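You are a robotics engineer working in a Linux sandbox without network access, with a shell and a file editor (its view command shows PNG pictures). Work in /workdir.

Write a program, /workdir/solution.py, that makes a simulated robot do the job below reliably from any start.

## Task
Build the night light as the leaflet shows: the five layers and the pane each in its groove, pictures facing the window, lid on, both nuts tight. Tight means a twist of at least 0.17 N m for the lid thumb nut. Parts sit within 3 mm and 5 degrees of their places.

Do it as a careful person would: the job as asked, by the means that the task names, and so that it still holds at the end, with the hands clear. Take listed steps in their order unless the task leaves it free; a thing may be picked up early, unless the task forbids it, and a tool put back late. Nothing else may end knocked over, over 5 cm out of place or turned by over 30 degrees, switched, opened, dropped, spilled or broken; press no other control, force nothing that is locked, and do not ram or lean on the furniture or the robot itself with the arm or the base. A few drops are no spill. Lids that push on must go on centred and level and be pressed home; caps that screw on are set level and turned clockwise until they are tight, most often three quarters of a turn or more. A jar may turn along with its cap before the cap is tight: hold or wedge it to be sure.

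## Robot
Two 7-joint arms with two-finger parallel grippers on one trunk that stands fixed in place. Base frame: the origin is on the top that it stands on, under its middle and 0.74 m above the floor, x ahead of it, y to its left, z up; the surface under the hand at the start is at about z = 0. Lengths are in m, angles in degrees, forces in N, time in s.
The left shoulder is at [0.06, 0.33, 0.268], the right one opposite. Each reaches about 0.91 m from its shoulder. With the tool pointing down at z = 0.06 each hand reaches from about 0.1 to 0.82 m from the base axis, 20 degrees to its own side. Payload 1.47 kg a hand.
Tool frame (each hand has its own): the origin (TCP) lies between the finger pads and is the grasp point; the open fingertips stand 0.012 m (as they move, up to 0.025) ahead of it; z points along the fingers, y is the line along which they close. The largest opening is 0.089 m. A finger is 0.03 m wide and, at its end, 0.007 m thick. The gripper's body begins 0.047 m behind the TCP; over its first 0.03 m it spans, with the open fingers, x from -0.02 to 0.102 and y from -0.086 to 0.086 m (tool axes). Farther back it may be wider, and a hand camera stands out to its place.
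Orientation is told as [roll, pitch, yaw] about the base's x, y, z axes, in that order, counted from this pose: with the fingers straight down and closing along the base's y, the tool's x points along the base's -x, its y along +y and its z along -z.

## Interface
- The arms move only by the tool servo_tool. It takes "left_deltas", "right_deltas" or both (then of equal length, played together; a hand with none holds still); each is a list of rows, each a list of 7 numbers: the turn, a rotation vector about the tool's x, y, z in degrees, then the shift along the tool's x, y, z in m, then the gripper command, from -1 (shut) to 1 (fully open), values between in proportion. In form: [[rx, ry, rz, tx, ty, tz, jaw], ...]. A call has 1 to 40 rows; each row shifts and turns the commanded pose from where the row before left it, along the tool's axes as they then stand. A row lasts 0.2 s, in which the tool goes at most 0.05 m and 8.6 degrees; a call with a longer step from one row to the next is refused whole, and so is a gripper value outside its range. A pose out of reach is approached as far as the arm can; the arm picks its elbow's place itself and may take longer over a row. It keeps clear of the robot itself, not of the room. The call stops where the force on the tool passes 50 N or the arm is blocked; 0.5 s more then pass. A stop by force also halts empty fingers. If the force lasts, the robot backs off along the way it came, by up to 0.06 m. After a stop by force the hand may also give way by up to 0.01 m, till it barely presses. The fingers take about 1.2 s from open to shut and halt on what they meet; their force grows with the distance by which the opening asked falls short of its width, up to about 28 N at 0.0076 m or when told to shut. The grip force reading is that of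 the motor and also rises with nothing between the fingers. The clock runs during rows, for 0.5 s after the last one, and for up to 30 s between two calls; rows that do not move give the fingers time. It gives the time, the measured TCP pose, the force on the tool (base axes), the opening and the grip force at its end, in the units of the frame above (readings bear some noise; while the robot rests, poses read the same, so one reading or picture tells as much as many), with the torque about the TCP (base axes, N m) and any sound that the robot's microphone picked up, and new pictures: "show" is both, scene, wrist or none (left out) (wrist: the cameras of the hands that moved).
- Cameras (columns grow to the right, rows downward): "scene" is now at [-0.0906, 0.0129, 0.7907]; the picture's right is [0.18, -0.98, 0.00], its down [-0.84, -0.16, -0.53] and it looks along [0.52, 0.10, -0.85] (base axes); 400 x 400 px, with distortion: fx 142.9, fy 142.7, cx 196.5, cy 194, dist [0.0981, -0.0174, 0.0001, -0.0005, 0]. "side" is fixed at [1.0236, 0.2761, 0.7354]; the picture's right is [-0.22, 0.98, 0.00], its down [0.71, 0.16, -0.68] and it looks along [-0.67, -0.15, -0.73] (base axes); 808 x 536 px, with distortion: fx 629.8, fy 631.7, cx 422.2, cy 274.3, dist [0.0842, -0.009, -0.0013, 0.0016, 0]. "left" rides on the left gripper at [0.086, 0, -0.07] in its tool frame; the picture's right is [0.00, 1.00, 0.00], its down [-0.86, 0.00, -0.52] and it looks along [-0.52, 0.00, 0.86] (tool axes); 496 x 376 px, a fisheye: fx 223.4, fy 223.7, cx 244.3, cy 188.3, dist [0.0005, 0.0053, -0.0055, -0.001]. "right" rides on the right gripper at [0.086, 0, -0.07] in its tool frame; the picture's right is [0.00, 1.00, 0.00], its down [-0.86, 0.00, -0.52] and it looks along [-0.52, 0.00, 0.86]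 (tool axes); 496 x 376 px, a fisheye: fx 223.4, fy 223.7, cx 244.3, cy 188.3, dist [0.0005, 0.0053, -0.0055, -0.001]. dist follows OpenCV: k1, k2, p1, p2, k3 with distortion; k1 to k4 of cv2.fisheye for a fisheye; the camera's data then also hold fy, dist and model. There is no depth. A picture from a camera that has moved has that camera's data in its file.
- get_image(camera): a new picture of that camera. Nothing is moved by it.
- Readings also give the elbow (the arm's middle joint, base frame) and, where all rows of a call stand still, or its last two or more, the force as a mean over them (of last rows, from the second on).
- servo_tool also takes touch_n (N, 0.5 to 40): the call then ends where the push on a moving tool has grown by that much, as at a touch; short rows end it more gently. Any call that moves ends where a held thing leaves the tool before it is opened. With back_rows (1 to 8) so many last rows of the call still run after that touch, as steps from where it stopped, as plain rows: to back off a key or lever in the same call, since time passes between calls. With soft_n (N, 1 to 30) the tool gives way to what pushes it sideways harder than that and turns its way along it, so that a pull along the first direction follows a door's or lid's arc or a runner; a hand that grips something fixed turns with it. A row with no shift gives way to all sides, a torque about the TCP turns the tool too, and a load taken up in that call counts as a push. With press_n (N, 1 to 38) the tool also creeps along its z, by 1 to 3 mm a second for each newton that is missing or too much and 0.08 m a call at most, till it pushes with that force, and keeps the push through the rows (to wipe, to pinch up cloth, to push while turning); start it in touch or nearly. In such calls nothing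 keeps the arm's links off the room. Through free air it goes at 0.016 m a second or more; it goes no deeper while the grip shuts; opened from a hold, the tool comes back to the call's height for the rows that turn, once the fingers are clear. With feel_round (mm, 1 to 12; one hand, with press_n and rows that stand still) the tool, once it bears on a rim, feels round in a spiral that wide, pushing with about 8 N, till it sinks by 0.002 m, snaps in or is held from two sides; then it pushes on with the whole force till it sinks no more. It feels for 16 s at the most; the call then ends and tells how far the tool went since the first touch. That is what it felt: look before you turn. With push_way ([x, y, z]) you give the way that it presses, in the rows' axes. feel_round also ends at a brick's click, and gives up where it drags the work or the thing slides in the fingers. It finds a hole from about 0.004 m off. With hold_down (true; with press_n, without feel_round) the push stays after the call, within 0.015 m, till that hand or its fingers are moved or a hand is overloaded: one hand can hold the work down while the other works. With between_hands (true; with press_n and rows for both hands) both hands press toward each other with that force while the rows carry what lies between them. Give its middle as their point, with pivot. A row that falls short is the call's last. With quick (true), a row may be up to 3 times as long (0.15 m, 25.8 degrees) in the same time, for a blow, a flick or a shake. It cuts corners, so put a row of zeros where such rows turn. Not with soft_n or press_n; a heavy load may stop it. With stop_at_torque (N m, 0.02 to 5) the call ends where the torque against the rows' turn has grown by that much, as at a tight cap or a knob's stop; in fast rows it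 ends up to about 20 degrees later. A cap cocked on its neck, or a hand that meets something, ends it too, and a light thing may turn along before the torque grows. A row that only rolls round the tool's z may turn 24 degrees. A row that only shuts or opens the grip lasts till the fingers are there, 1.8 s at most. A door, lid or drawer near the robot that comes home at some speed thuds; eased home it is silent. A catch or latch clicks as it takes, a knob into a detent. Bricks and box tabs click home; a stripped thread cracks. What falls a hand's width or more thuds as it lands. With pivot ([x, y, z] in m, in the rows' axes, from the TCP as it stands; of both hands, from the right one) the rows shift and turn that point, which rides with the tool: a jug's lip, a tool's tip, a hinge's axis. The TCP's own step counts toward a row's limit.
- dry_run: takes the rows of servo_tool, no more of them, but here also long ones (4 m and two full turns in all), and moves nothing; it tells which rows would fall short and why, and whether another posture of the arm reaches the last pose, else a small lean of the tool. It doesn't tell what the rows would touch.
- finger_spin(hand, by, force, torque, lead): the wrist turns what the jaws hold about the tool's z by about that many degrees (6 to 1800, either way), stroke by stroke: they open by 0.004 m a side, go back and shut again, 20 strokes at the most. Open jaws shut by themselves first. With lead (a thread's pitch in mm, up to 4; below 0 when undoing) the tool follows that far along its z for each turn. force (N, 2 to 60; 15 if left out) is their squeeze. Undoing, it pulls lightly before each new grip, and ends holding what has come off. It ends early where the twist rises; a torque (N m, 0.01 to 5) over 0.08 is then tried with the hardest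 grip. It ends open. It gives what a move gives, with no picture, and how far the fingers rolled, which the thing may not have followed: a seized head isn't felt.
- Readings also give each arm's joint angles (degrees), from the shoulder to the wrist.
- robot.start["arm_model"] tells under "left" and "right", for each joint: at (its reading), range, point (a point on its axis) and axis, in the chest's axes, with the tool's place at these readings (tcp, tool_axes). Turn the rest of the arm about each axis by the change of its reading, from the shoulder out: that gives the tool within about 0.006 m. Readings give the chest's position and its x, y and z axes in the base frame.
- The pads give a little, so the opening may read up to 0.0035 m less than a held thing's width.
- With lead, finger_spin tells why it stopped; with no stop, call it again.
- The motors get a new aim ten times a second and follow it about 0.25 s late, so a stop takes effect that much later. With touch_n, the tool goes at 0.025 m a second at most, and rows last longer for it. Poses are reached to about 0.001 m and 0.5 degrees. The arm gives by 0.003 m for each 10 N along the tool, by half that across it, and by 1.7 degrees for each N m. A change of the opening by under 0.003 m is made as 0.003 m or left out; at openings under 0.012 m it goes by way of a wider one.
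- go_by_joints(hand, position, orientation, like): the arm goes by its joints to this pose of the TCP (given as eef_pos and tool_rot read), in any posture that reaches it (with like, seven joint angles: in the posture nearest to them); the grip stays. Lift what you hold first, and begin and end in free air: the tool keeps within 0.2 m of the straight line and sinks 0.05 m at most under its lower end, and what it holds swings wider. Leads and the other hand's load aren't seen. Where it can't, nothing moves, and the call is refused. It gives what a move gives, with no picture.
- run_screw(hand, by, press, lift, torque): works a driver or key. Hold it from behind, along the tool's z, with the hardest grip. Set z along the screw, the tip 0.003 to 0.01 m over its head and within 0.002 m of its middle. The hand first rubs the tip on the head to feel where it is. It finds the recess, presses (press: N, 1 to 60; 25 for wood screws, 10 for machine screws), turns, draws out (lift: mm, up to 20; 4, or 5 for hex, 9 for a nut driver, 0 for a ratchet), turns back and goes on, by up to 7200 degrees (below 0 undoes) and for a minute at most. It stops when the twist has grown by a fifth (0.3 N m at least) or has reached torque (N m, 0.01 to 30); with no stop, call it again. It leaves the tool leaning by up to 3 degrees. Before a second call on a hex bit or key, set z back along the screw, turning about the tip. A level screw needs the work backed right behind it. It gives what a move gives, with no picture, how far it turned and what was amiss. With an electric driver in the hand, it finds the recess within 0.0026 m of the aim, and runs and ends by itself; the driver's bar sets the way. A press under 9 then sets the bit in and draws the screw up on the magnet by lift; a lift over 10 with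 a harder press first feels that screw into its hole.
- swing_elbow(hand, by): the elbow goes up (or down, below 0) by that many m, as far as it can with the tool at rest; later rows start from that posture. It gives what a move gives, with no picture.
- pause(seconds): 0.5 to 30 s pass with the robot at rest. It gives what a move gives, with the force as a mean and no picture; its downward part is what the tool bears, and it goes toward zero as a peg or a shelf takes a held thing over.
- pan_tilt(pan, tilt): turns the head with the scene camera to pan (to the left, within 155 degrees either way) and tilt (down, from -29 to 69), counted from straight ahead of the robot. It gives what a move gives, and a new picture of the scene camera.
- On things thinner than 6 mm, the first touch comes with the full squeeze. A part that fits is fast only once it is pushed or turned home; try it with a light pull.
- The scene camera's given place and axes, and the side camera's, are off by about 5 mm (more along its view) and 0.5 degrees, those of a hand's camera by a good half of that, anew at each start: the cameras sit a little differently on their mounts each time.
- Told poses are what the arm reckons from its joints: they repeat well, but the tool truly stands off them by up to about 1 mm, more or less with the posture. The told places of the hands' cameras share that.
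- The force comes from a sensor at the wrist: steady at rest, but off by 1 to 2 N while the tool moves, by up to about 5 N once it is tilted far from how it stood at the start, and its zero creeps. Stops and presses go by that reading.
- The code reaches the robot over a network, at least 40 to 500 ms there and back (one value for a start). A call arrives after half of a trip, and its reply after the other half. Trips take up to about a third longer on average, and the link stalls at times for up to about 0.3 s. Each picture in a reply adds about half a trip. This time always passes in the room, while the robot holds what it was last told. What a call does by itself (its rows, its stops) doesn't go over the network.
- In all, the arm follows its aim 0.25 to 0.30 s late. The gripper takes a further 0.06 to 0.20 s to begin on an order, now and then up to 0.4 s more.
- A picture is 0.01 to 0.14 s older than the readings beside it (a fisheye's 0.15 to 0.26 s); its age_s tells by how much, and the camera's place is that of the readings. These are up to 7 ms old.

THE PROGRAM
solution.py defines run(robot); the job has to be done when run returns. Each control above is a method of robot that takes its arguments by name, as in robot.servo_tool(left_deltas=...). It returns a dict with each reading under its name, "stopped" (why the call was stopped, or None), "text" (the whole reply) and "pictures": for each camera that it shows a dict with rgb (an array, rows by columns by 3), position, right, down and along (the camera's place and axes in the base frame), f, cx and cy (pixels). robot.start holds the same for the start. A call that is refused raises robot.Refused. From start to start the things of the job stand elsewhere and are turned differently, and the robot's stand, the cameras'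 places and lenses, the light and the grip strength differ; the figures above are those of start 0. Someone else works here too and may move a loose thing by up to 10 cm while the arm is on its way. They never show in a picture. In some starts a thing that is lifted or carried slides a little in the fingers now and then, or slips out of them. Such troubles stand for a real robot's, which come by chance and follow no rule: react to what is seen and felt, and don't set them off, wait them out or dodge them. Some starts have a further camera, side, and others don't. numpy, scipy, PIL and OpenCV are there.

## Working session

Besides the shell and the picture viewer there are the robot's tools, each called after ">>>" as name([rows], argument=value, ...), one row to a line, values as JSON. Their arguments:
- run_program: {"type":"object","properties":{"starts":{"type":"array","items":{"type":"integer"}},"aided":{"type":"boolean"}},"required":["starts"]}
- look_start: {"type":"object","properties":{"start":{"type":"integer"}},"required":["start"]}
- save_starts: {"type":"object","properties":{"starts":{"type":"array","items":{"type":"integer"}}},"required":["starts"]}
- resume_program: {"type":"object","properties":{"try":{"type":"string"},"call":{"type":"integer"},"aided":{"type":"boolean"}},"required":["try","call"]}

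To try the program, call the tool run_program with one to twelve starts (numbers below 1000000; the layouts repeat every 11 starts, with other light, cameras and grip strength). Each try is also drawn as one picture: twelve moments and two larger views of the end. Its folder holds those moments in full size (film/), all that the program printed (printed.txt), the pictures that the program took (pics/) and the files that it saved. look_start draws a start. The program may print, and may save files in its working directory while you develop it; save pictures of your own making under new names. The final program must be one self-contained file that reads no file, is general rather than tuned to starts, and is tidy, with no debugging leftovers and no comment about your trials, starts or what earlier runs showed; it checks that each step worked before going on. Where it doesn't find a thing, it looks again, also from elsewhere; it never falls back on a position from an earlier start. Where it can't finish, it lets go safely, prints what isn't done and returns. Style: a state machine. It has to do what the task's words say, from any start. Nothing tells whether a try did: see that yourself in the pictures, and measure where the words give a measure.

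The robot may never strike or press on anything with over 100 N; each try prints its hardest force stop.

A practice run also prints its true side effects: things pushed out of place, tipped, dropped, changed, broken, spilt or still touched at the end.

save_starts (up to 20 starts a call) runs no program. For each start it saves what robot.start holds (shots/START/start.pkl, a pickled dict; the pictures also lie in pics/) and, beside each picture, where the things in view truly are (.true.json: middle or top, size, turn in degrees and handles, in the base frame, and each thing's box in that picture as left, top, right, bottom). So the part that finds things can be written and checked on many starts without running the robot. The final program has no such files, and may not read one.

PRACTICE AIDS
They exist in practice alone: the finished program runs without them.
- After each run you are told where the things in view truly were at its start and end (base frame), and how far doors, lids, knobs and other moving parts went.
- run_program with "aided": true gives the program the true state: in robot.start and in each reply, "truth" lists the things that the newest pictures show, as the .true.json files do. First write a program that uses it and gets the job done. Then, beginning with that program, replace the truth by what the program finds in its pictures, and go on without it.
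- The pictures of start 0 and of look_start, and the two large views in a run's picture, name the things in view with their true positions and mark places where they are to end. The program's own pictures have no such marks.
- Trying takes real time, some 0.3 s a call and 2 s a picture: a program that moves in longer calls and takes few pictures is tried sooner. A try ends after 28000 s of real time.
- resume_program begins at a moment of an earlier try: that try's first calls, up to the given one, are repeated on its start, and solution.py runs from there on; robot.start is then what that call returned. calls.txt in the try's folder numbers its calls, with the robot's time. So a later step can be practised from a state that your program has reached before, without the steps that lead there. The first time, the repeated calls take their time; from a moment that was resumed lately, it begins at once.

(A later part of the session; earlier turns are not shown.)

```bash
cd /workdir && cat mk.sh && wc -l src/*.py && cat src/a_geometry.py src/b_vision.py
```

```text
#!/bin/sh
# mk.sh [extra dev files]: builds solution.py
cd /workdir; cat src/*.py "$@" > solution.py; python -c "import solution"
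   97 src/a_geometry.py
  259 src/b_vision.py
   99 src/c_things.py
  167 src/d_arm.py
  152 src/e_bench.py
  362 src/f_steps.py
   63 src/g_machine.py
 1199 total
"""Builds the night light: six plates into the case, the lid on, both thumb nuts tight.

The left hand places the plates, the right hand the lid and the nuts. Every thing is found in the
hand cameras' pictures by fitting its edges, and is looked at again right before it is touched.
Lengths are in m and angles in degrees; a pose is a 4 x 4 matrix in the base frame.
"""
import copy
import itertools
import math
from dataclasses import dataclass
from enum import Enum, auto
from typing import Callable

import cv2
import numpy as np
from scipy.ndimage import gaussian_filter1d
from scipy.optimize import least_squares
from scipy.spatial.transform import Rotation

# ---------------------------------------------------------------------------------------- poses

TOOL_DOWN = np.diag([-1.0, 1.0, -1.0, 1.0])


def shift(x=0.0, y=0.0, z=0.0):
    pose = np.eye(4)
    pose[:3, 3] = x, y, z
    return pose


def turn(x=0.0, y=0.0, z=0.0):
    """The pose turned by this rotation vector."""
    pose = np.eye(4)
    pose[:3, :3] = Rotation.from_rotvec([x, y, z], degrees=True).as_matrix()
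    return pose


def level(place, yaw=0.0):
    return shift(*place) @ turn(z=yaw)


def down(place, yaw=0.0):
    """The tool pose with the fingers straight down."""
    return level(place, yaw) @ TOOL_DOWN


def nudge(pose, step):
    """The pose moved along its own axes by step = (x, y, z in mm, rotation vector)."""
    return pose @ shift(*np.asarray(step[:3]) / 1000) @ turn(*step[3:])


def inverse(pose):
    return np.linalg.inv(pose)


def apply(pose, points):
    return np.asarray(points, float) @ pose[:3, :3].T + pose[:3, 3]


def place_of(pose):
    return pose[:3, 3].copy()


def yaw_of(pose):
    """The yaw of a level thing or of a tool that points down."""
    return math.degrees(math.atan2(-pose[0, 1], pose[1, 1]))


def at_height(pose, z):
    return shift(z=z - pose[2, 3]) @ pose


def upright(pose):
    return level(place_of(pose), yaw_of(pose))


def turned_like(pose, other):
    """The pose, or the pose turned half round, whichever is turned more like the other."""
    return pose if pose[:3, 1] @ other[:3, 1] > 0 else pose @ turn(z=180)


def distance(a, b):
    return float(np.linalg.norm(a[:3, 3] - b[:3, 3]))


def rotation_between(a, b):
    """The rotation vector, in a's axes, that turns a into b."""
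    return Rotation.from_matrix(a[:3, :3].T @ b[:3, :3]).as_rotvec(degrees=True)


def angle(a, b):
    return float(np.linalg.norm(rotation_between(a, b)))


def wrap(degrees, period=360.0):
    return (degrees + period / 2) % period - period / 2


# --------------------------------------------------------------------------------------- vision

SHIFT_ONLY, LEVEL_ONLY = (1e3, 1e3, 0, 0, 0, 0), (1e3, 1e3, 0, 0, 0, 1e3)
ANY_HEIGHT = (1e3, 1e3, 5, 0, 0, 1e3)


def green(rgb):
    return rgb[..., 1]


def whiteness(rgb):
    return rgb.min(axis=-1)


def chroma(hue):
    """A function that tells how far colours stand from grey toward this hue."""
    weights = np.cos(np.radians(hue - np.array([0, 120, 240]))).astype(np.float32)
    return lambda rgb: rgb @ weights


def likeness(hue, saturation):
    """A function that is above zero only for colours near this hue and over this saturation."""
    along, across = chroma(hue), chroma(hue + 90)
    return lambda rgb: np.maximum(along(rgb) - 1.5 * abs(across(rgb)) - saturation * rgb.max(axis=-1), 0)


def fingertip(opening):
    """How far the fingertips stand ahead of the TCP."""
    return 0.0245 - 1.55 * opening ** 2


@dataclass
class Box:
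    """A box between two corners in the frame of a pose."""
    pose: np.ndarray
    low: tuple
    high: tuple

    def holds(self, points):
        local = apply(inverse(self.pose), points)
        return np.all((local > self.low) & (local < self.high), axis=-1)

    def hides(self, eye, points):
        """Which points lie in it or behind it, seen from the eye."""
        eye, points = apply(inverse(self.pose), eye), apply(inverse(self.pose), points)
        a, b = ((corner - eye) / (points - eye + 1e-12) for corner in (self.low, self.high))
        enter, leave = np.minimum(a, b).max(axis=-1), np.maximum(a, b).min(axis=-1)
        return (enter < leave) & (enter < 1) & (leave > 0)


def gripper_boxes(tool, opening):
    """Boxes that cover the gripper as its camera sees it."""
    half, tip = opening / 2, fingertip(opening) + 0.002
    boxes = [Box(tool, (-0.03, -0.1, -0.2), (0.03, 0.1, -0.045))]
    for side in (-1, 1):
        for depth, width, front in ((0.017, 0.009, tip), (0.009, 0.016, tip - 0.008),
                                    (0.017, 0.03, tip - 0.04), (0.017, 0.06, tip - 0.055)):
            low, high = sorted((side * (half - 0.001), side * (half + width)))
            boxes.append(Box(tool, (-depth, low, -0.06), (depth, high, front)))
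    return boxes


class View:
    """A picture of a hand camera, with the poses of the camera and the tool at that time."""

    def __init__(self, picture, tool, blockers, mount):
        self.rgb = np.asarray(picture["rgb"], np.float32)
        self.focal = np.array([picture["f"], picture["fy"]])
        self.centre = np.array([picture["cx"], picture["cy"]])
        self.dist = picture["dist"]
        axes = np.array([picture["right"], picture["down"], picture["along"]]).T
        self.told = shift(*picture["position"])
        self.told[:3, :3] = Rotation.from_matrix(axes).as_matrix()
        self.tool = tool
        self.blockers = blockers
        self.remount(mount)

    def remount(self, mount):
        """Applies the measured error of the camera's mount."""
        self.pose = nudge(self.told, mount)
        self.eye = place_of(self.pose)

    def past(self, *boxes):
        """The same picture, without what lies in or behind these boxes."""
        view = copy.copy(self)
        view.blockers = [*self.blockers, *boxes]
        return view

    def project(self, points):
        local = (np.asarray(points, float) - self.eye) @ self.pose[:3, :3]
        radius = np.hypot(local[..., 0], local[..., 1]) + 1e-12
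        theta = np.arctan2(radius, local[..., 2])
        bent = theta * np.polyval([*self.dist[3::-1], 1.0], theta ** 2)
        return self.centre + self.focal * local[..., :2] * (bent / radius)[..., None]

    def sees(self, points):
        """Which points are in the picture and not behind a blocker."""
        pixels = self.project(points)
        size = np.array(self.rgb.shape[1::-1])
        seen = np.all((pixels > 4) & (pixels < size - 5), axis=-1)
        seen &= np.linalg.norm(pixels - self.centre, axis=-1) < size[0] / 2 - 12
        for box in self.blockers:
            seen &= ~box.hides(self.eye, points)
        return seen

    def pick(self, pixels):
        """The colours at these pixel positions."""
        flat = np.asarray(pixels, np.float32).reshape(-1, pixels.shape[-2], 2)
        colours = cv2.remap(self.rgb, flat, None, cv2.INTER_CUBIC, borderMode=cv2.BORDER_REPLICATE)
        return colours.reshape(*pixels.shape[:-1], 3)

    def colours(self, points):
        return self.pick(self.project(points))


@dataclass
class Edges:
    """Points on a thing's edges, in its own frame. Across each, along `rise`, the thing's tint
    grows. An edge shows from in front of its `face`, and only from behind its `side`, if any."""
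    point: np.ndarray
    along: np.ndarray
    rise: np.ndarray
    face: np.ndarray
    side: np.ndarray

    def __add__(self, other):
        return Edges(*(np.vstack(pair) for pair in zip(vars(self).values(), vars(other).values())))

    def __getitem__(self, chosen):
        return Edges(*(values[chosen] for values in vars(self).values()))

    def moved(self, pose):
        point, *directions = vars(self).values()
        return Edges(apply(pose, point), *(values @ pose[:3, :3].T for values in directions))

    def shown(self, view):
        to_eye = view.eye - self.point
        facing = (np.sum(to_eye * self.face, axis=1) > 0) & (np.sum(to_eye * self.side, axis=1) <= 0)
        return facing & view.sees(self.point)


def flat_edges(points, outward, bright, solid):
    """Edges round a level face that is brighter or darker than what surrounds it. The sides of a
    solid look like its face, so its edges show only as its silhouette."""
    points, outward = np.array(points, float), np.array(outward, float)
    up = np.tile((0.0, 0.0, 1.0), (len(points), 1))
    return Edges(points, np.cross(outward, up), -outward if bright else outward, up, outward * solid)


def rectangle(centre, size, spacing, bright=True, solid=True, margin=0.002):
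    points, outward = [], []
    for axis in (0, 1):
        reach = max(size[1 - axis] / 2 - margin, 0)
        for offset in np.linspace(-reach, reach, max(2, round(2 * reach / spacing) + 1)):
            for sign in (-1, 1):
                normal = sign * np.eye(3)[axis]
                points.append(centre + normal * size[axis] / 2 + offset * np.eye(3)[1 - axis])
                outward.append(normal)
    return flat_edges(points, outward, bright, solid)


def circle(centre, diameter, count, bright=True, solid=False):
    angles = np.linspace(0, 2 * math.pi, count, endpoint=False)
    outward = np.stack([np.cos(angles), np.sin(angles), 0 * angles], axis=1)
    return flat_edges(centre + outward * diameter / 2, outward, bright, solid)


def cylinder(top, bottom, diameter, count):
    """The silhouette of an upright cylinder between two heights, seen from above."""
    foot = circle((0, 0, bottom), diameter, count)
    foot.face = -foot.rise
    return circle((0, 0, top), diameter, count, solid=True) + foot


def find_edges(view, edges, tint, reach):
    """Searches across each edge, up to `reach` pixels. Returns which edges are in view, which of
    all were found, and for each the pixel found and the direction across."""
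    pixels = view.project(edges.point)
    along = view.project(edges.point + 1e-4 * edges.along) - pixels
    along /= np.linalg.norm(along, axis=1, keepdims=True) + 1e-12
    across = along[:, ::-1] * (-1, 1)
    rise = view.project(edges.point + 1e-4 * edges.rise) - pixels
    across *= np.sign(np.sum(rise * across, axis=1, keepdims=True))
    steps = np.arange(-reach - 1, reach + 1.01, 0.25)
    line = pixels[:, None] + steps[:, None] * across[:, None]
    colours = sum(view.pick(line + k * along[:, None]) for k in (-0.8, 0, 0.8)) / 3
    slope = 4 * gaussian_filter1d(tint(colours), 2, axis=1, order=1, mode="nearest")
    best = np.argmax(slope[:, 4:-4], axis=1) + 4
    before, peak, after = (slope[np.arange(len(best)), best + k] for k in (-1, 0, 1))
    offset = steps[best] + np.clip((before - after) / (before - 2 * peak + after - 1e-9), -2, 2) / 8
    seen = edges.shown(view)
    found = seen & (peak >= before) & (peak >= after) & (peak > 4)
    return seen, found, pixels + offset[:, None] * across, across


def fit(views, edges, tint, pose, freedom=LEVEL_ONLY, reaches=(3, 2, 1.5), mount=None, seeds=None):
    """Moves the pose until the edges lie on those in the pictures. `freedom` is how far it may be
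    off along each of its axes (mm, degrees). A given `mount` is refined as well, in place, starting
    from `seeds`, the poses that the pictures give one by one.
    Returns the pose and the share of the visible edges that the worst picture bears out."""
    spread = np.r_[freedom, np.zeros(6) if mount is None else (5, 5, 5, 0.5, 0.5, 0.5)]
    free = spread > 0
    steps = np.r_[np.zeros(6), np.zeros(6) if mount is None else mount]

    def misses(values):
        steps[free] = values
        points = apply(nudge(pose, steps[:6]), edges.point)
        result = []
        for view, (_, found, pixels, across) in zip(views, finds):
            if mount is not None:
                view.remount(steps[6:])
            result.append(np.sum((view.project(points) - pixels) * across, axis=1)[found])
        return result

    def residuals(values):
        return np.concatenate([*misses(values), 0.3 * values / spread[free]])

    for reach in reaches:
        finds = [find_edges(view, edges.moved(seed), tint, reach)
                 for view, seed in zip(views, seeds or [nudge(pose, steps[:6])] * len(views))]
        best = least_squares(residuals, steps[free], loss="soft_l1" if seeds else "cauchy",
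                             f_scale=reach / 4, max_nfev=40).x
        support = min(np.sum(np.abs(miss) < 0.8) / max(find[0].sum(), 12)
                      for miss, find in zip(misses(best), finds))
        seeds = None
    if mount is not None:
        mount[:] = steps[6:]
    return nudge(pose, steps[:6]), support


def search(view, edges, tint, guess, radius, yaws, cell=0.0015):
    """The level pose within `radius` of the guess, turned by one of `yaws`, whose edges match the
    picture best."""
    size = np.linalg.norm(edges.point[:, :2], axis=1).max() + 3 * cell
    pad, span = math.ceil(size / cell), math.ceil(radius / cell)
    steps = np.arange(-span - pad, span + pad + 1) * cell
    xs, ys = np.meshgrid(steps, steps)
    layers = []
    for height in np.unique(edges.point[:, 2]):
        points = apply(guess, np.dstack([xs, ys, np.full_like(xs, height)]))
        image = cv2.GaussianBlur(np.ascontiguousarray(tint(view.colours(points))), (0, 0), 0.8)
        slope = np.dstack([cv2.Sobel(image, -1, 1, 0), cv2.Sobel(image, -1, 0, 1)]) / 8
        slope *= view.sees(points)[..., None] / (np.linalg.norm(slope, axis=2, keepdims=True) + 6)
        layers.append((slope, edges[edges.point[:, 2] == height]))
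    best_score, best = -np.inf, guess
    for yaw in yaws:
        score = np.zeros((2 * span + 1, 2 * span + 1), np.float32)
        for slope, layer in layers:
            turned = layer.moved(turn(z=yaw))
            columns, rows = (np.round(turned.point[:, :2] / cell).astype(int) + pad).T
            kernel = np.zeros((2 * pad + 1, 2 * pad + 1, 2), np.float32)
            np.add.at(kernel, (rows, columns), turned.rise[:, :2])
            score += cv2.matchTemplate(slope, kernel, cv2.TM_CCORR)
        _, top, _, (column, row) = cv2.minMaxLoc(score)
        if top > best_score:
            best_score = top
            best = guess @ level(((column - span) * cell, (row - span) * cell, 0), yaw)
    return best
```

```bash
cd /workdir && cat src/c_things.py src/d_arm.py
```

```text
# --------------------------------------------------------------------------------------- things

CASE_LENGTH, CASE_WIDTH, CASE_HEIGHT = 0.176, 0.112, 0.112
GROOVE_PITCH, GROOVE_TOP = 0.015, 0.111
STUD_OFFSET, STUD_TOP = 0.0815, 0.132
PLATE_LENGTH, PLATE_THICKNESS, PLATE_HEIGHT, RACK_TOP = 0.146, 0.003, 0.099, 0.103
LID_THICKNESS, LID_REST = 0.008, 0.016
LAMP_LENGTH, LAMP_WIDTH, LAMP_TOP = 0.060, 0.034, 0.028
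NUT_DIAMETER, NUT_HEAD, NUT_HEIGHT, BOARD_TOP = 0.0245, 0.009, 0.013, 0.006
HALF_TURN = np.arange(-90, 90, 2.0)


@dataclass
class Thing:
    """What a thing looks like. Its `outline` in the `coarse` tint picks it out from the others,
    its `edges` in the `fine` tint give its exact pose."""
    name: str
    outline: Edges
    coarse: Callable
    edges: Edges
    fine: Callable
    freedom: tuple
    least_support: float

    def refine(self, views, guess, freedom=None, reaches=(3, 2, 1.5)):
        """Its pose, if it is within a few pixels of the guess, else None."""
        pose, support = fit(views, self.edges, self.fine, guess, freedom or self.freedom, reaches)
        return pose if support >= self.least_support else None

    def find(self, view, guess, radius, yaws=HALF_TURN):
        """Its pose, if it is within `radius` of the guess and about as high, else None."""
        rough = search(view, self.outline, self.coarse, guess, radius, yaws)
        return self.refine([view], rough, reaches=(5, 3, 2, 1.5))


def make_case():
    """The origin is under its middle; +y is the window's side."""
    edges = rectangle((0, 0, CASE_HEIGHT), (CASE_LENGTH, CASE_WIDTH), 0.008, bright=False)
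    for end in (-1, 1):
        for rib in range(-3, 4):
            centre = (end * 0.07135, rib * GROOVE_PITCH, CASE_HEIGHT)
            edges += rectangle(centre, (0.0061, 0.0074), 1, solid=False)
    return Thing("case", edges, green, edges, green, ANY_HEIGHT, 0.5)


def make_plate(name, coarse, fine, size):
    """The origin is in the middle of its top edge. `size` is how large its coloured part looks."""
    length, thickness, depth = size
    top = rectangle((0, 0, 0), (length, thickness), 0.006)
    tips = top[np.repeat(np.flatnonzero(top.rise[:, 0]), 4)]  # these tell it from other lines
    end = rectangle((0, 0, 0), (depth, thickness), 0.008).moved(shift(length / 2, 0, -depth / 2) @ turn(y=90))
    return Thing(name, top, coarse, top + tips + end + end.moved(turn(z=180)), fine, LEVEL_ONLY, 0.7)


def make_layer(name, hue, saturation):
    return make_plate(name + " layer", likeness(hue, saturation), chroma(hue), (0.147, 0.0034, PLATE_HEIGHT))


def make_lid():
    """The origin is in the middle of its underside."""
    edges = (rectangle((0, 0, LID_THICKNESS), (CASE_LENGTH, CASE_WIDTH), 0.01, bright=False)
             + rectangle((0, 0, LAMP_TOP), (LAMP_LENGTH, LAMP_WIDTH), 0.004, margin=0.005)
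             + circle((0, 0, LAMP_TOP + 0.001), 0.01, 12, bright=False))
    return Thing("lid", edges, green, edges, green, ANY_HEIGHT, 0.6)


def make_stud():
    """The origin is in the middle of its tip."""
    edges = cylinder(-0.002, -0.012, 0.0058, 16)
    return Thing("stud", edges[:16], BRASS, edges, chroma(48), SHIFT_ONLY, 0.6)


def make_nut():
    """The origin is in the middle of its head's top."""
    head = cylinder(0, -NUT_HEAD, 0.0235, 32)
    return Thing("nut", head[:32], BRASS, head + NUT_HOLE, chroma(48), SHIFT_ONLY, 0.6)


BRASS = likeness(43, 0.4)
NUT_HOLE = circle((0, 0, 0), 0.0058, 16, bright=False)
CASE, LID, STUD, NUT = make_case(), make_lid(), make_stud(), make_nut()
PLATES = [make_layer("sky", 229, 0.2), make_layer("mountain", 275, 0.15), make_layer("forest", 180, 0.25),
          make_layer("cottage", 24, 0.42), make_layer("meadow", 109, 0.2),
          make_plate("pane", whiteness, whiteness, (0.145, 0.0037, 0.01))]


def window_forward(view, case):
    """The case's pose with +y toward the long wall that looks least like its rim."""
    def shade(points):
        colours = view.colours(apply(case, np.reshape(points, (1, -1, 3))))[0]
        return np.median(colours / colours.sum(axis=1, keepdims=True), axis=0)

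    rim = shade([(x, y, CASE_HEIGHT) for x in (-STUD_OFFSET, STUD_OFFSET) for y in (-0.04, -0.02, 0.02, 0.04)])
    walls = [shade([(x, side * 0.052, z) for x in (-0.04, -0.02, 0, 0.02, 0.04) for z in (0.05, 0.06, 0.07, 0.08)])
             for side in (1, -1)]
    front, back = (np.linalg.norm(wall - rim) for wall in walls)
    return case if front > back else case @ turn(z=180)


# ----------------------------------------------------------------------------------------- arms

FULL_OPENING, CAMERA_OFFSET = 0.0887, 0.086
FAST, GENTLE, SLOW = 0.04, 0.01, 0.003  # m in a row
ROW_TURN, MOST_ROWS = 7.5, 40
CLEAR_HEIGHT = 0.18
SHOULDER_ROOM = 0.2
LEFT_SHOULDER = np.array([0.06, 0.33])
OTHER = {"left": "right", "right": "left"}


class Trouble(Exception):
    """A step didn't work."""


class OutOfReach(Trouble):
    """This arm can't get there."""


class CaseLost(Trouble):
    """The case has to be looked for anew."""


def overhead(place, yaw, height, beyond=0.0):
    """The tool pose at this height whose camera is above the place, or so far beyond it."""
    return down((*place[:2], height), yaw) @ shift(beyond - CAMERA_OFFSET)


def aloft(pose, height):
    """The pose at this height, moved out from the left shoulder if it is too near it."""
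    away = pose[:2, 3] - LEFT_SHOULDER
    push = away * max(SHOULDER_ROOM / np.linalg.norm(away) - 1, 0)
    return shift(*push) @ at_height(pose, height)


class Arm:
    """One arm with its gripper and camera. `pose` is measured, `aim` is what was last commanded."""

    def __init__(self, robot, side):
        self.robot, self.side = robot, side
        self.sign = 1 if side == "left" else -1
        self.middle_yaw = 140 if side == "left" else -120  # the wrist turns half round each way
        self.mount = None
        self.opening = FULL_OPENING
        self.load = None  # a box round what it holds, in the tool's frame
        self.read(robot.start)
        self.aim = self.pose

    def read(self, reply):
        self.pose = shift(*reply[self.side + "_eef_pos"])
        self.pose[:3, :3] = Rotation.from_euler("xyz", reply[self.side + "_tool_rot"], True).as_matrix()
        self.pose = self.pose @ TOOL_DOWN
        self.width = reply[self.side + "_grip_width"]
        self.torque = np.array(reply[self.side + "_torque"])
        self.stopped = reply.get("stopped")

    @property
    def height(self):
        return self.pose[2, 3]

    def row(self, *step):
        return [*map(float, step or [0] * 6), float(np.clip(2 * self.opening / FULL_OPENING - 1, -1, 1))]

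    def coordinates(self, pose):
        """Place, yaw, roll and pitch, with the yaw counted so that the wrist passes no stop."""
        yaw, *tilt = Rotation.from_matrix((pose @ TOOL_DOWN)[:3, :3]).as_euler("ZXY", degrees=True)
        return np.r_[place_of(pose), self.middle_yaw + wrap(yaw - self.middle_yaw), tilt]

    def between(self, start, goal, fraction):
        values = (1 - fraction) * self.coordinates(start) + fraction * self.coordinates(goal)
        pose = shift(*values[:3])
        pose[:3, :3] = Rotation.from_euler("ZXY", values[3:], degrees=True).as_matrix()
        return pose @ TOOL_DOWN

    def rows(self, start, goal, step, turn_step=ROW_TURN):
        change = self.coordinates(goal) - self.coordinates(start)
        count = math.ceil(max(np.linalg.norm(change[:3]) / step, np.linalg.norm(change[3:]) / turn_step, 1))
        poses = [self.between(start, goal, k / count) for k in range(count + 1)]
        return [self.row(*rotation_between(a, b), *place_of(inverse(a) @ b))
                for a, b in zip(poses, poses[1:])]

    def reaches(self, goal, *further):
        """Whether the arm can travel to the goal and go on straight to the further poses."""
        poses = [self.aim, *self.route(goal), *further]
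        rows = [row for a, b in zip(poses, poses[1:]) for row in self.rows(a, b, 0.1, 30)]
        return "fall short" not in self.robot.dry_run(**{self.side + "_deltas": rows})["text"]

    def play(self, rows, **options):
        for first in range(0, len(rows), MOST_ROWS):
            part = rows[first:first + MOST_ROWS]
            self.read(self.robot.servo_tool(**{self.side + "_deltas": part}, **options))
            for row in part:
                self.aim = self.aim @ shift(*row[3:6]) @ turn(*row[:3])
            if self.stopped:
                self.aim = self.pose
                break
        if self.load is not None and (self.width < 0.001 or "left the tool" in (self.stopped or "")):
            self.load = None
            raise Trouble("it slipped out of the fingers")

    def move(self, goal, step=FAST):
        self.play(self.rows(self.aim, goal, step))
        if self.stopped:
            raise Trouble(f"the {self.side} hand met something")
        if distance(self.pose, goal) > 0.005 or angle(self.pose, goal) > 3:
            self.aim = self.pose
            raise OutOfReach(f"the {self.side} hand didn't get where it should")

    def route(self, goal, height=CLEAR_HEIGHT):
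        """The poses on the way to the goal: up to this height at least, across, and down."""
        up = [aloft(self.aim, height)] if self.aim[2, 3] < height - 0.002 else []
        across = [aloft(goal, max(height, goal[2, 3]))]
        return up + across + ([goal] if distance(across[0], goal) > 1e-4 else [])

    def travel(self, goal, height=CLEAR_HEIGHT, step=FAST):
        for pose in self.route(goal, height):
            self.move(pose, step)

    def feel_toward(self, goal, touch, step=SLOW):
        """Goes toward the goal until it is there or has twice felt a touch at the same place.
        Tells whether it got there."""
        touched_at = None
        while True:
            self.play(self.rows(self.aim, goal, step), touch_n=touch)
            if not self.stopped:
                return distance(self.pose, goal) < 0.004
            if touched_at is not None and distance(touched_at, goal) - distance(self.pose, goal) < 0.001:
                return False
            touched_at = self.pose

    def settle(self, goal, points, tolerance=0.0004):
        """Corrects the pose until these points, in the tool's frame, are above their goals.
        Between corrections a small shake frees the joints."""
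        shake = []
        for _ in range(8):
            self.play(shake + self.rows(self.aim, goal, GENTLE) + [self.row()] * 2)
            self.aim = self.between(self.aim, self.pose, 0.6)
            if np.abs(apply(self.pose, points) - apply(goal, points))[:, :2].max() < tolerance:
                return
            shake = [self.row(0.5, 0.5, 0.5, 0, 0, -0.002), self.row(-0.5, -0.5, -0.5, 0, 0, 0.002)]

    def open(self, opening):
        self.opening, self.load = opening, None
        self.play([self.row()])

    def grasp(self, width, load):
        """Shuts the fingers and makes sure that they hold something of this width."""
        opening = self.opening
        self.open(0.0)
        if not max(width - 0.004, 0.0012) < self.width < width + 0.002:
            self.open(opening)
            raise Trouble("the fingers didn't get hold of it")
        self.load = load

    def spin(self, degrees, torque, lead):
        """Turns what is between the fingers. Tells whether the twist rose to this torque."""
        self.read(self.robot.finger_spin(hand=self.side, by=degrees, force=15, torque=torque, lead=lead))
        self.aim, self.opening = self.pose, self.width
        return "twist" in (self.stopped or "")

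    def look(self):
        self.play([self.row()] * 2)
        picture = self.robot.get_image(camera=self.side)["pictures"][self.side]
        mount = np.zeros(6) if self.mount is None else self.mount
        return View(picture, self.pose, gripper_boxes(self.pose, self.width), mount)
```

```bash
cd /workdir && cat src/e_bench.py src/g_machine.py
```

```text
# ---------------------------------------------------------------------------------------- bench

LEAFLET_SIDE = Box(np.eye(4), (-1, -1, -1), (1, -0.01, 1))  # no part is looked for or fetched here
OVER_THE_WORK = (0.42, 0.15, 0.34)  # a hand comes and goes by this place, higher than the leaflet
PARKING = {"left": down((0.5, 0.42, 0.34), 180), "right": down((0.42, -0.33, 0.42))}
# Where a hand looks round from: its place, and how far it is turned toward its own side.
VANTAGES = [(OVER_THE_WORK, 90), ((0.6, 0.13, 0.26), 180), ((0.3, 0.15, 0.3), 180),
            ((0.45, 0.28, 0.26), 0), ((0.3, 0.12, 0.24), 45)]
# Further views of the case that tell how a camera sits: its place over the case, and the turn.
MOUNT_VIEWS = [((0.05, 0.07, 0.22), 180), ((0.05, -0.07, 0.22), 180), ((0.03, 0.0, 0.28), 135),
               ((-0.05, 0.0, 0.22), 90), ((0.05, 0.0, 0.22), 90), ((-0.04, 0.0, 0.22), 0)]
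SMALL_TURNS = np.arange(-30, 31, 2.0)
MOVED_BY = 0.12  # how far from where it was last seen a thing is looked for first


class Bench:
    """What all steps share: the arms, the pictures of the table and the pose of the case."""

    def __init__(self, robot):
        self.arms = {side: Arm(robot, side) for side in PARKING}
        self.arm = None  # the one at work
        self.overviews = []
        self.close_view = None
        self.case = None
        self.lid_on = False
        self.plates_front = None  # a pose with +y toward where the plates' pictures face

    def park(self, arm):
        if arm is self.arm:
            arm.travel(down(OVER_THE_WORK, arm.sign * 90))
            self.arm = None
        arm.travel(PARKING[arm.side], OVER_THE_WORK[2])

    def use(self, side):
        """Makes room for this arm and has it ready, with its camera's mount measured."""
        arm = self.arms[side]
        if self.arm is not arm:
            self.park(self.arms[OTHER[side]])
            arm.travel(down(OVER_THE_WORK, arm.sign * 90), OVER_THE_WORK[2])
            self.arm = arm
        if arm.mount is None:
            self.measure_mount()
        return arm

    def look_round(self):
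        """Yields new pictures of the table from one vantage after another."""
        self.overviews = []
        for place, yaw in VANTAGES:
            vantage = down(place, self.arm.sign * yaw)
            if self.arm.reaches(vantage):
                self.arm.travel(vantage)
                self.overviews.append(self.arm.look())
                yield self.overviews[-1]

    def case_box(self, margin=0.005):
        x, y = CASE_LENGTH / 2 + margin, CASE_WIDTH / 2 + margin
        return Box(self.case, (-x, -y, -1), (x, y, CASE_HEIGHT + LAMP_TOP))

    def sightings(self, thing, height, last_seen, yaws=HALF_TURN, hidden=()):
        """Yields poses that a thing may have: the last known one, those in the pictures at hand,
        then those in new pictures."""
        if last_seen is not None:
            yield last_seen
        at_hand = [view for view in (self.close_view, *self.overviews) if view is not None]
        for view in itertools.chain(at_hand, self.look_round()):
            middle = level((*view.tool[:2, 3], height))
            pose = thing.find(view.past(LEAFLET_SIDE, *hidden), middle, 0.27, yaws)
            if pose is not None:
                yield pose

    def close_in(self, thing, pose, viewpoint, yaws):
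        """Takes the camera to its viewpoint for a thing that was seen at this pose, until the thing
        is found where it is expected. Returns its pose, or None."""
        goal = viewpoint(pose)
        for _ in range(4):
            if goal is None or LEAFLET_SIDE.holds(place_of(pose)) or not self.arm.reaches(goal):
                break
            self.arm.travel(goal)
            view = self.arm.look()
            pose = thing.find(view, upright(pose), MOVED_BY, yaws)
            if pose is None:
                break
            goal = viewpoint(pose)
            if goal is not None and distance(goal, view.tool) < 0.008 and angle(goal, view.tool) < 3:
                self.close_view = view
                return pose
        return None

    def locate(self, thing, sightings, viewpoint, yaws=SMALL_TURNS):
        """The first of the sightings that a close look bears out."""
        for sighting in sightings:
            pose = self.close_in(thing, sighting, viewpoint, yaws)
            if pose is not None:
                return pose
        raise OutOfReach(f"the {self.arm.side} hand finds no {thing.name} within its reach")

    def case_top(self):
        """What shows of the case from above, and how high that thing's origin is."""
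        return (LID, CASE_HEIGHT) if self.lid_on else (CASE, 0.0)

    def sight_case(self, view):
        """Updates the pose of the case from this picture. Tells whether it stood as expected."""
        thing, height = self.case_top()
        if self.arm.load is not None:
            view = view.past(Box(view.tool, *self.arm.load))
        expected = at_height(self.case, height)
        pose = thing.refine([view], expected)
        if pose is None:
            pose = thing.find(view, expected, MOVED_BY, SMALL_TURNS)
        if pose is None:
            raise CaseLost("the case isn't where it was")
        self.case = at_height(pose, 0.0)
        return distance(pose, expected) < 0.005 and angle(pose, expected) < 3

    def locate_case(self):
        thing, height = self.case_top()
        last_seen = None if self.case is None else at_height(self.case, height)
        pose = self.locate(thing, self.sightings(thing, height, last_seen),
                           lambda pose: overhead(place_of(pose), 180, 0.22, 0.04))
        pose = at_height(pose, 0.0)
        self.case = window_forward(self.close_view, pose) if self.case is None else turned_like(pose, self.case)

    def measure_mount(self):
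        """Measures how the camera truly sits on the hand, from several views of the case."""
        arm = self.arm
        arm.open(FULL_OPENING)
        self.locate_case()
        views = [self.close_view]
        for (x, y, z), yaw in MOUNT_VIEWS:
            vantage = overhead(place_of(self.case) + (x, y, 0), arm.sign * yaw, z)
            if arm.reaches(vantage):
                arm.travel(vantage)
                views.append(arm.look())
        thing, height = self.case_top()
        pose = at_height(self.case, height)
        seeds = [thing.find(view, pose, 0.02, np.arange(-4, 5)) for view in views]
        if len(views) < 4 or any(seed is None for seed in seeds):
            raise Trouble("the case doesn't show from all sides")
        mount = np.zeros(6)
        pose, support = fit(views, thing.edges, thing.fine, pose, LEVEL_ONLY, (2, 2, 1.5), mount, seeds)
        if support < thing.least_support:
            raise Trouble("the pictures of the case don't agree")
        arm.mount, self.case = mount, at_height(pose, 0.0)

    def clears_case(self, pose):
        """Whether the gripper and its camera stay off the case at this tool pose."""
        xs, ys = np.meshgrid(np.linspace(-0.03, 0.102, 12), np.linspace(-1, 1, 9))
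        body = np.dstack([xs, ys * np.where(xs < 0.04, 0.075, 0.035), np.full_like(xs, -0.047)])
        fingers = [(x, y, 0.02) for x in (-0.015, 0.015) for y in (-0.04, 0, 0.04)]
        return not self.case_box().holds(apply(pose, np.vstack([body.reshape(-1, 3), fingers]))).any()


# -------------------------------------------------------------------------------- state machine

MOST_TROUBLES = 8  # for one part


class Machine:
    def __init__(self, robot):
        self.robot = robot
        self.bench = Bench(robot)
        self.steps = [PlateStep(self.bench, groove) for groove in range(len(PLATES))]
        self.steps += [LidStep(self.bench), NutStep(self.bench, 1, "first nut"),
                       NutStep(self.bench, -1, "second nut")]
        self.troubles = 0

    def run(self):
        state = State.FIND
        while state is not State.DONE:
            try:
                state = self.handler(state)()
            except (Trouble, self.robot.Refused) as trouble:
                state = self.recover(state, trouble)
            if self.troubles > MOST_TROUBLES and state not in (State.PUT_BACK, State.NEXT, State.DONE):
                state = State.FINISH

    def handler(self, state):
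        owner = self if state in (State.NEXT, State.FINISH) else self.steps[0]
        return getattr(owner, state.name.lower())

    def recover(self, state, trouble):
        """The state to go on from after this trouble."""
        if state is State.FINISH:
            return State.DONE
        step, arm = self.steps[0], self.bench.arm
        print(f"{step.name}, {state.name}: {trouble}")
        self.troubles += 1
        if isinstance(trouble, OutOfReach):
            step.side = OTHER[step.side]
        if isinstance(trouble, CaseLost):
            arm.mount = None
        if arm is not None and arm.load is not None:
            if state is State.PUT_BACK and self.troubles > MOST_TROUBLES + 2:
                return State.FINISH
            hopeless = isinstance(trouble, (OutOfReach, CaseLost)) or self.troubles % 3 == 0
            return State.PUT_BACK if hopeless or state is State.PUT_BACK else State.AIM
        return State.CHECK if state in (State.PLACE, State.RUN_DOWN, State.TIGHTEN) else State.FIND

    def next(self):
        self.steps.pop(0)
        self.troubles = 0
        return State.FIND if self.steps else State.FINISH

    def finish(self):
        if self.steps:
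            print("Not done:", ", ".join(step.name for step in self.steps))
        if self.bench.arm is not None:
            self.bench.park(self.bench.arm)
        return State.DONE


def run(robot):
    Machine(robot).run()
```

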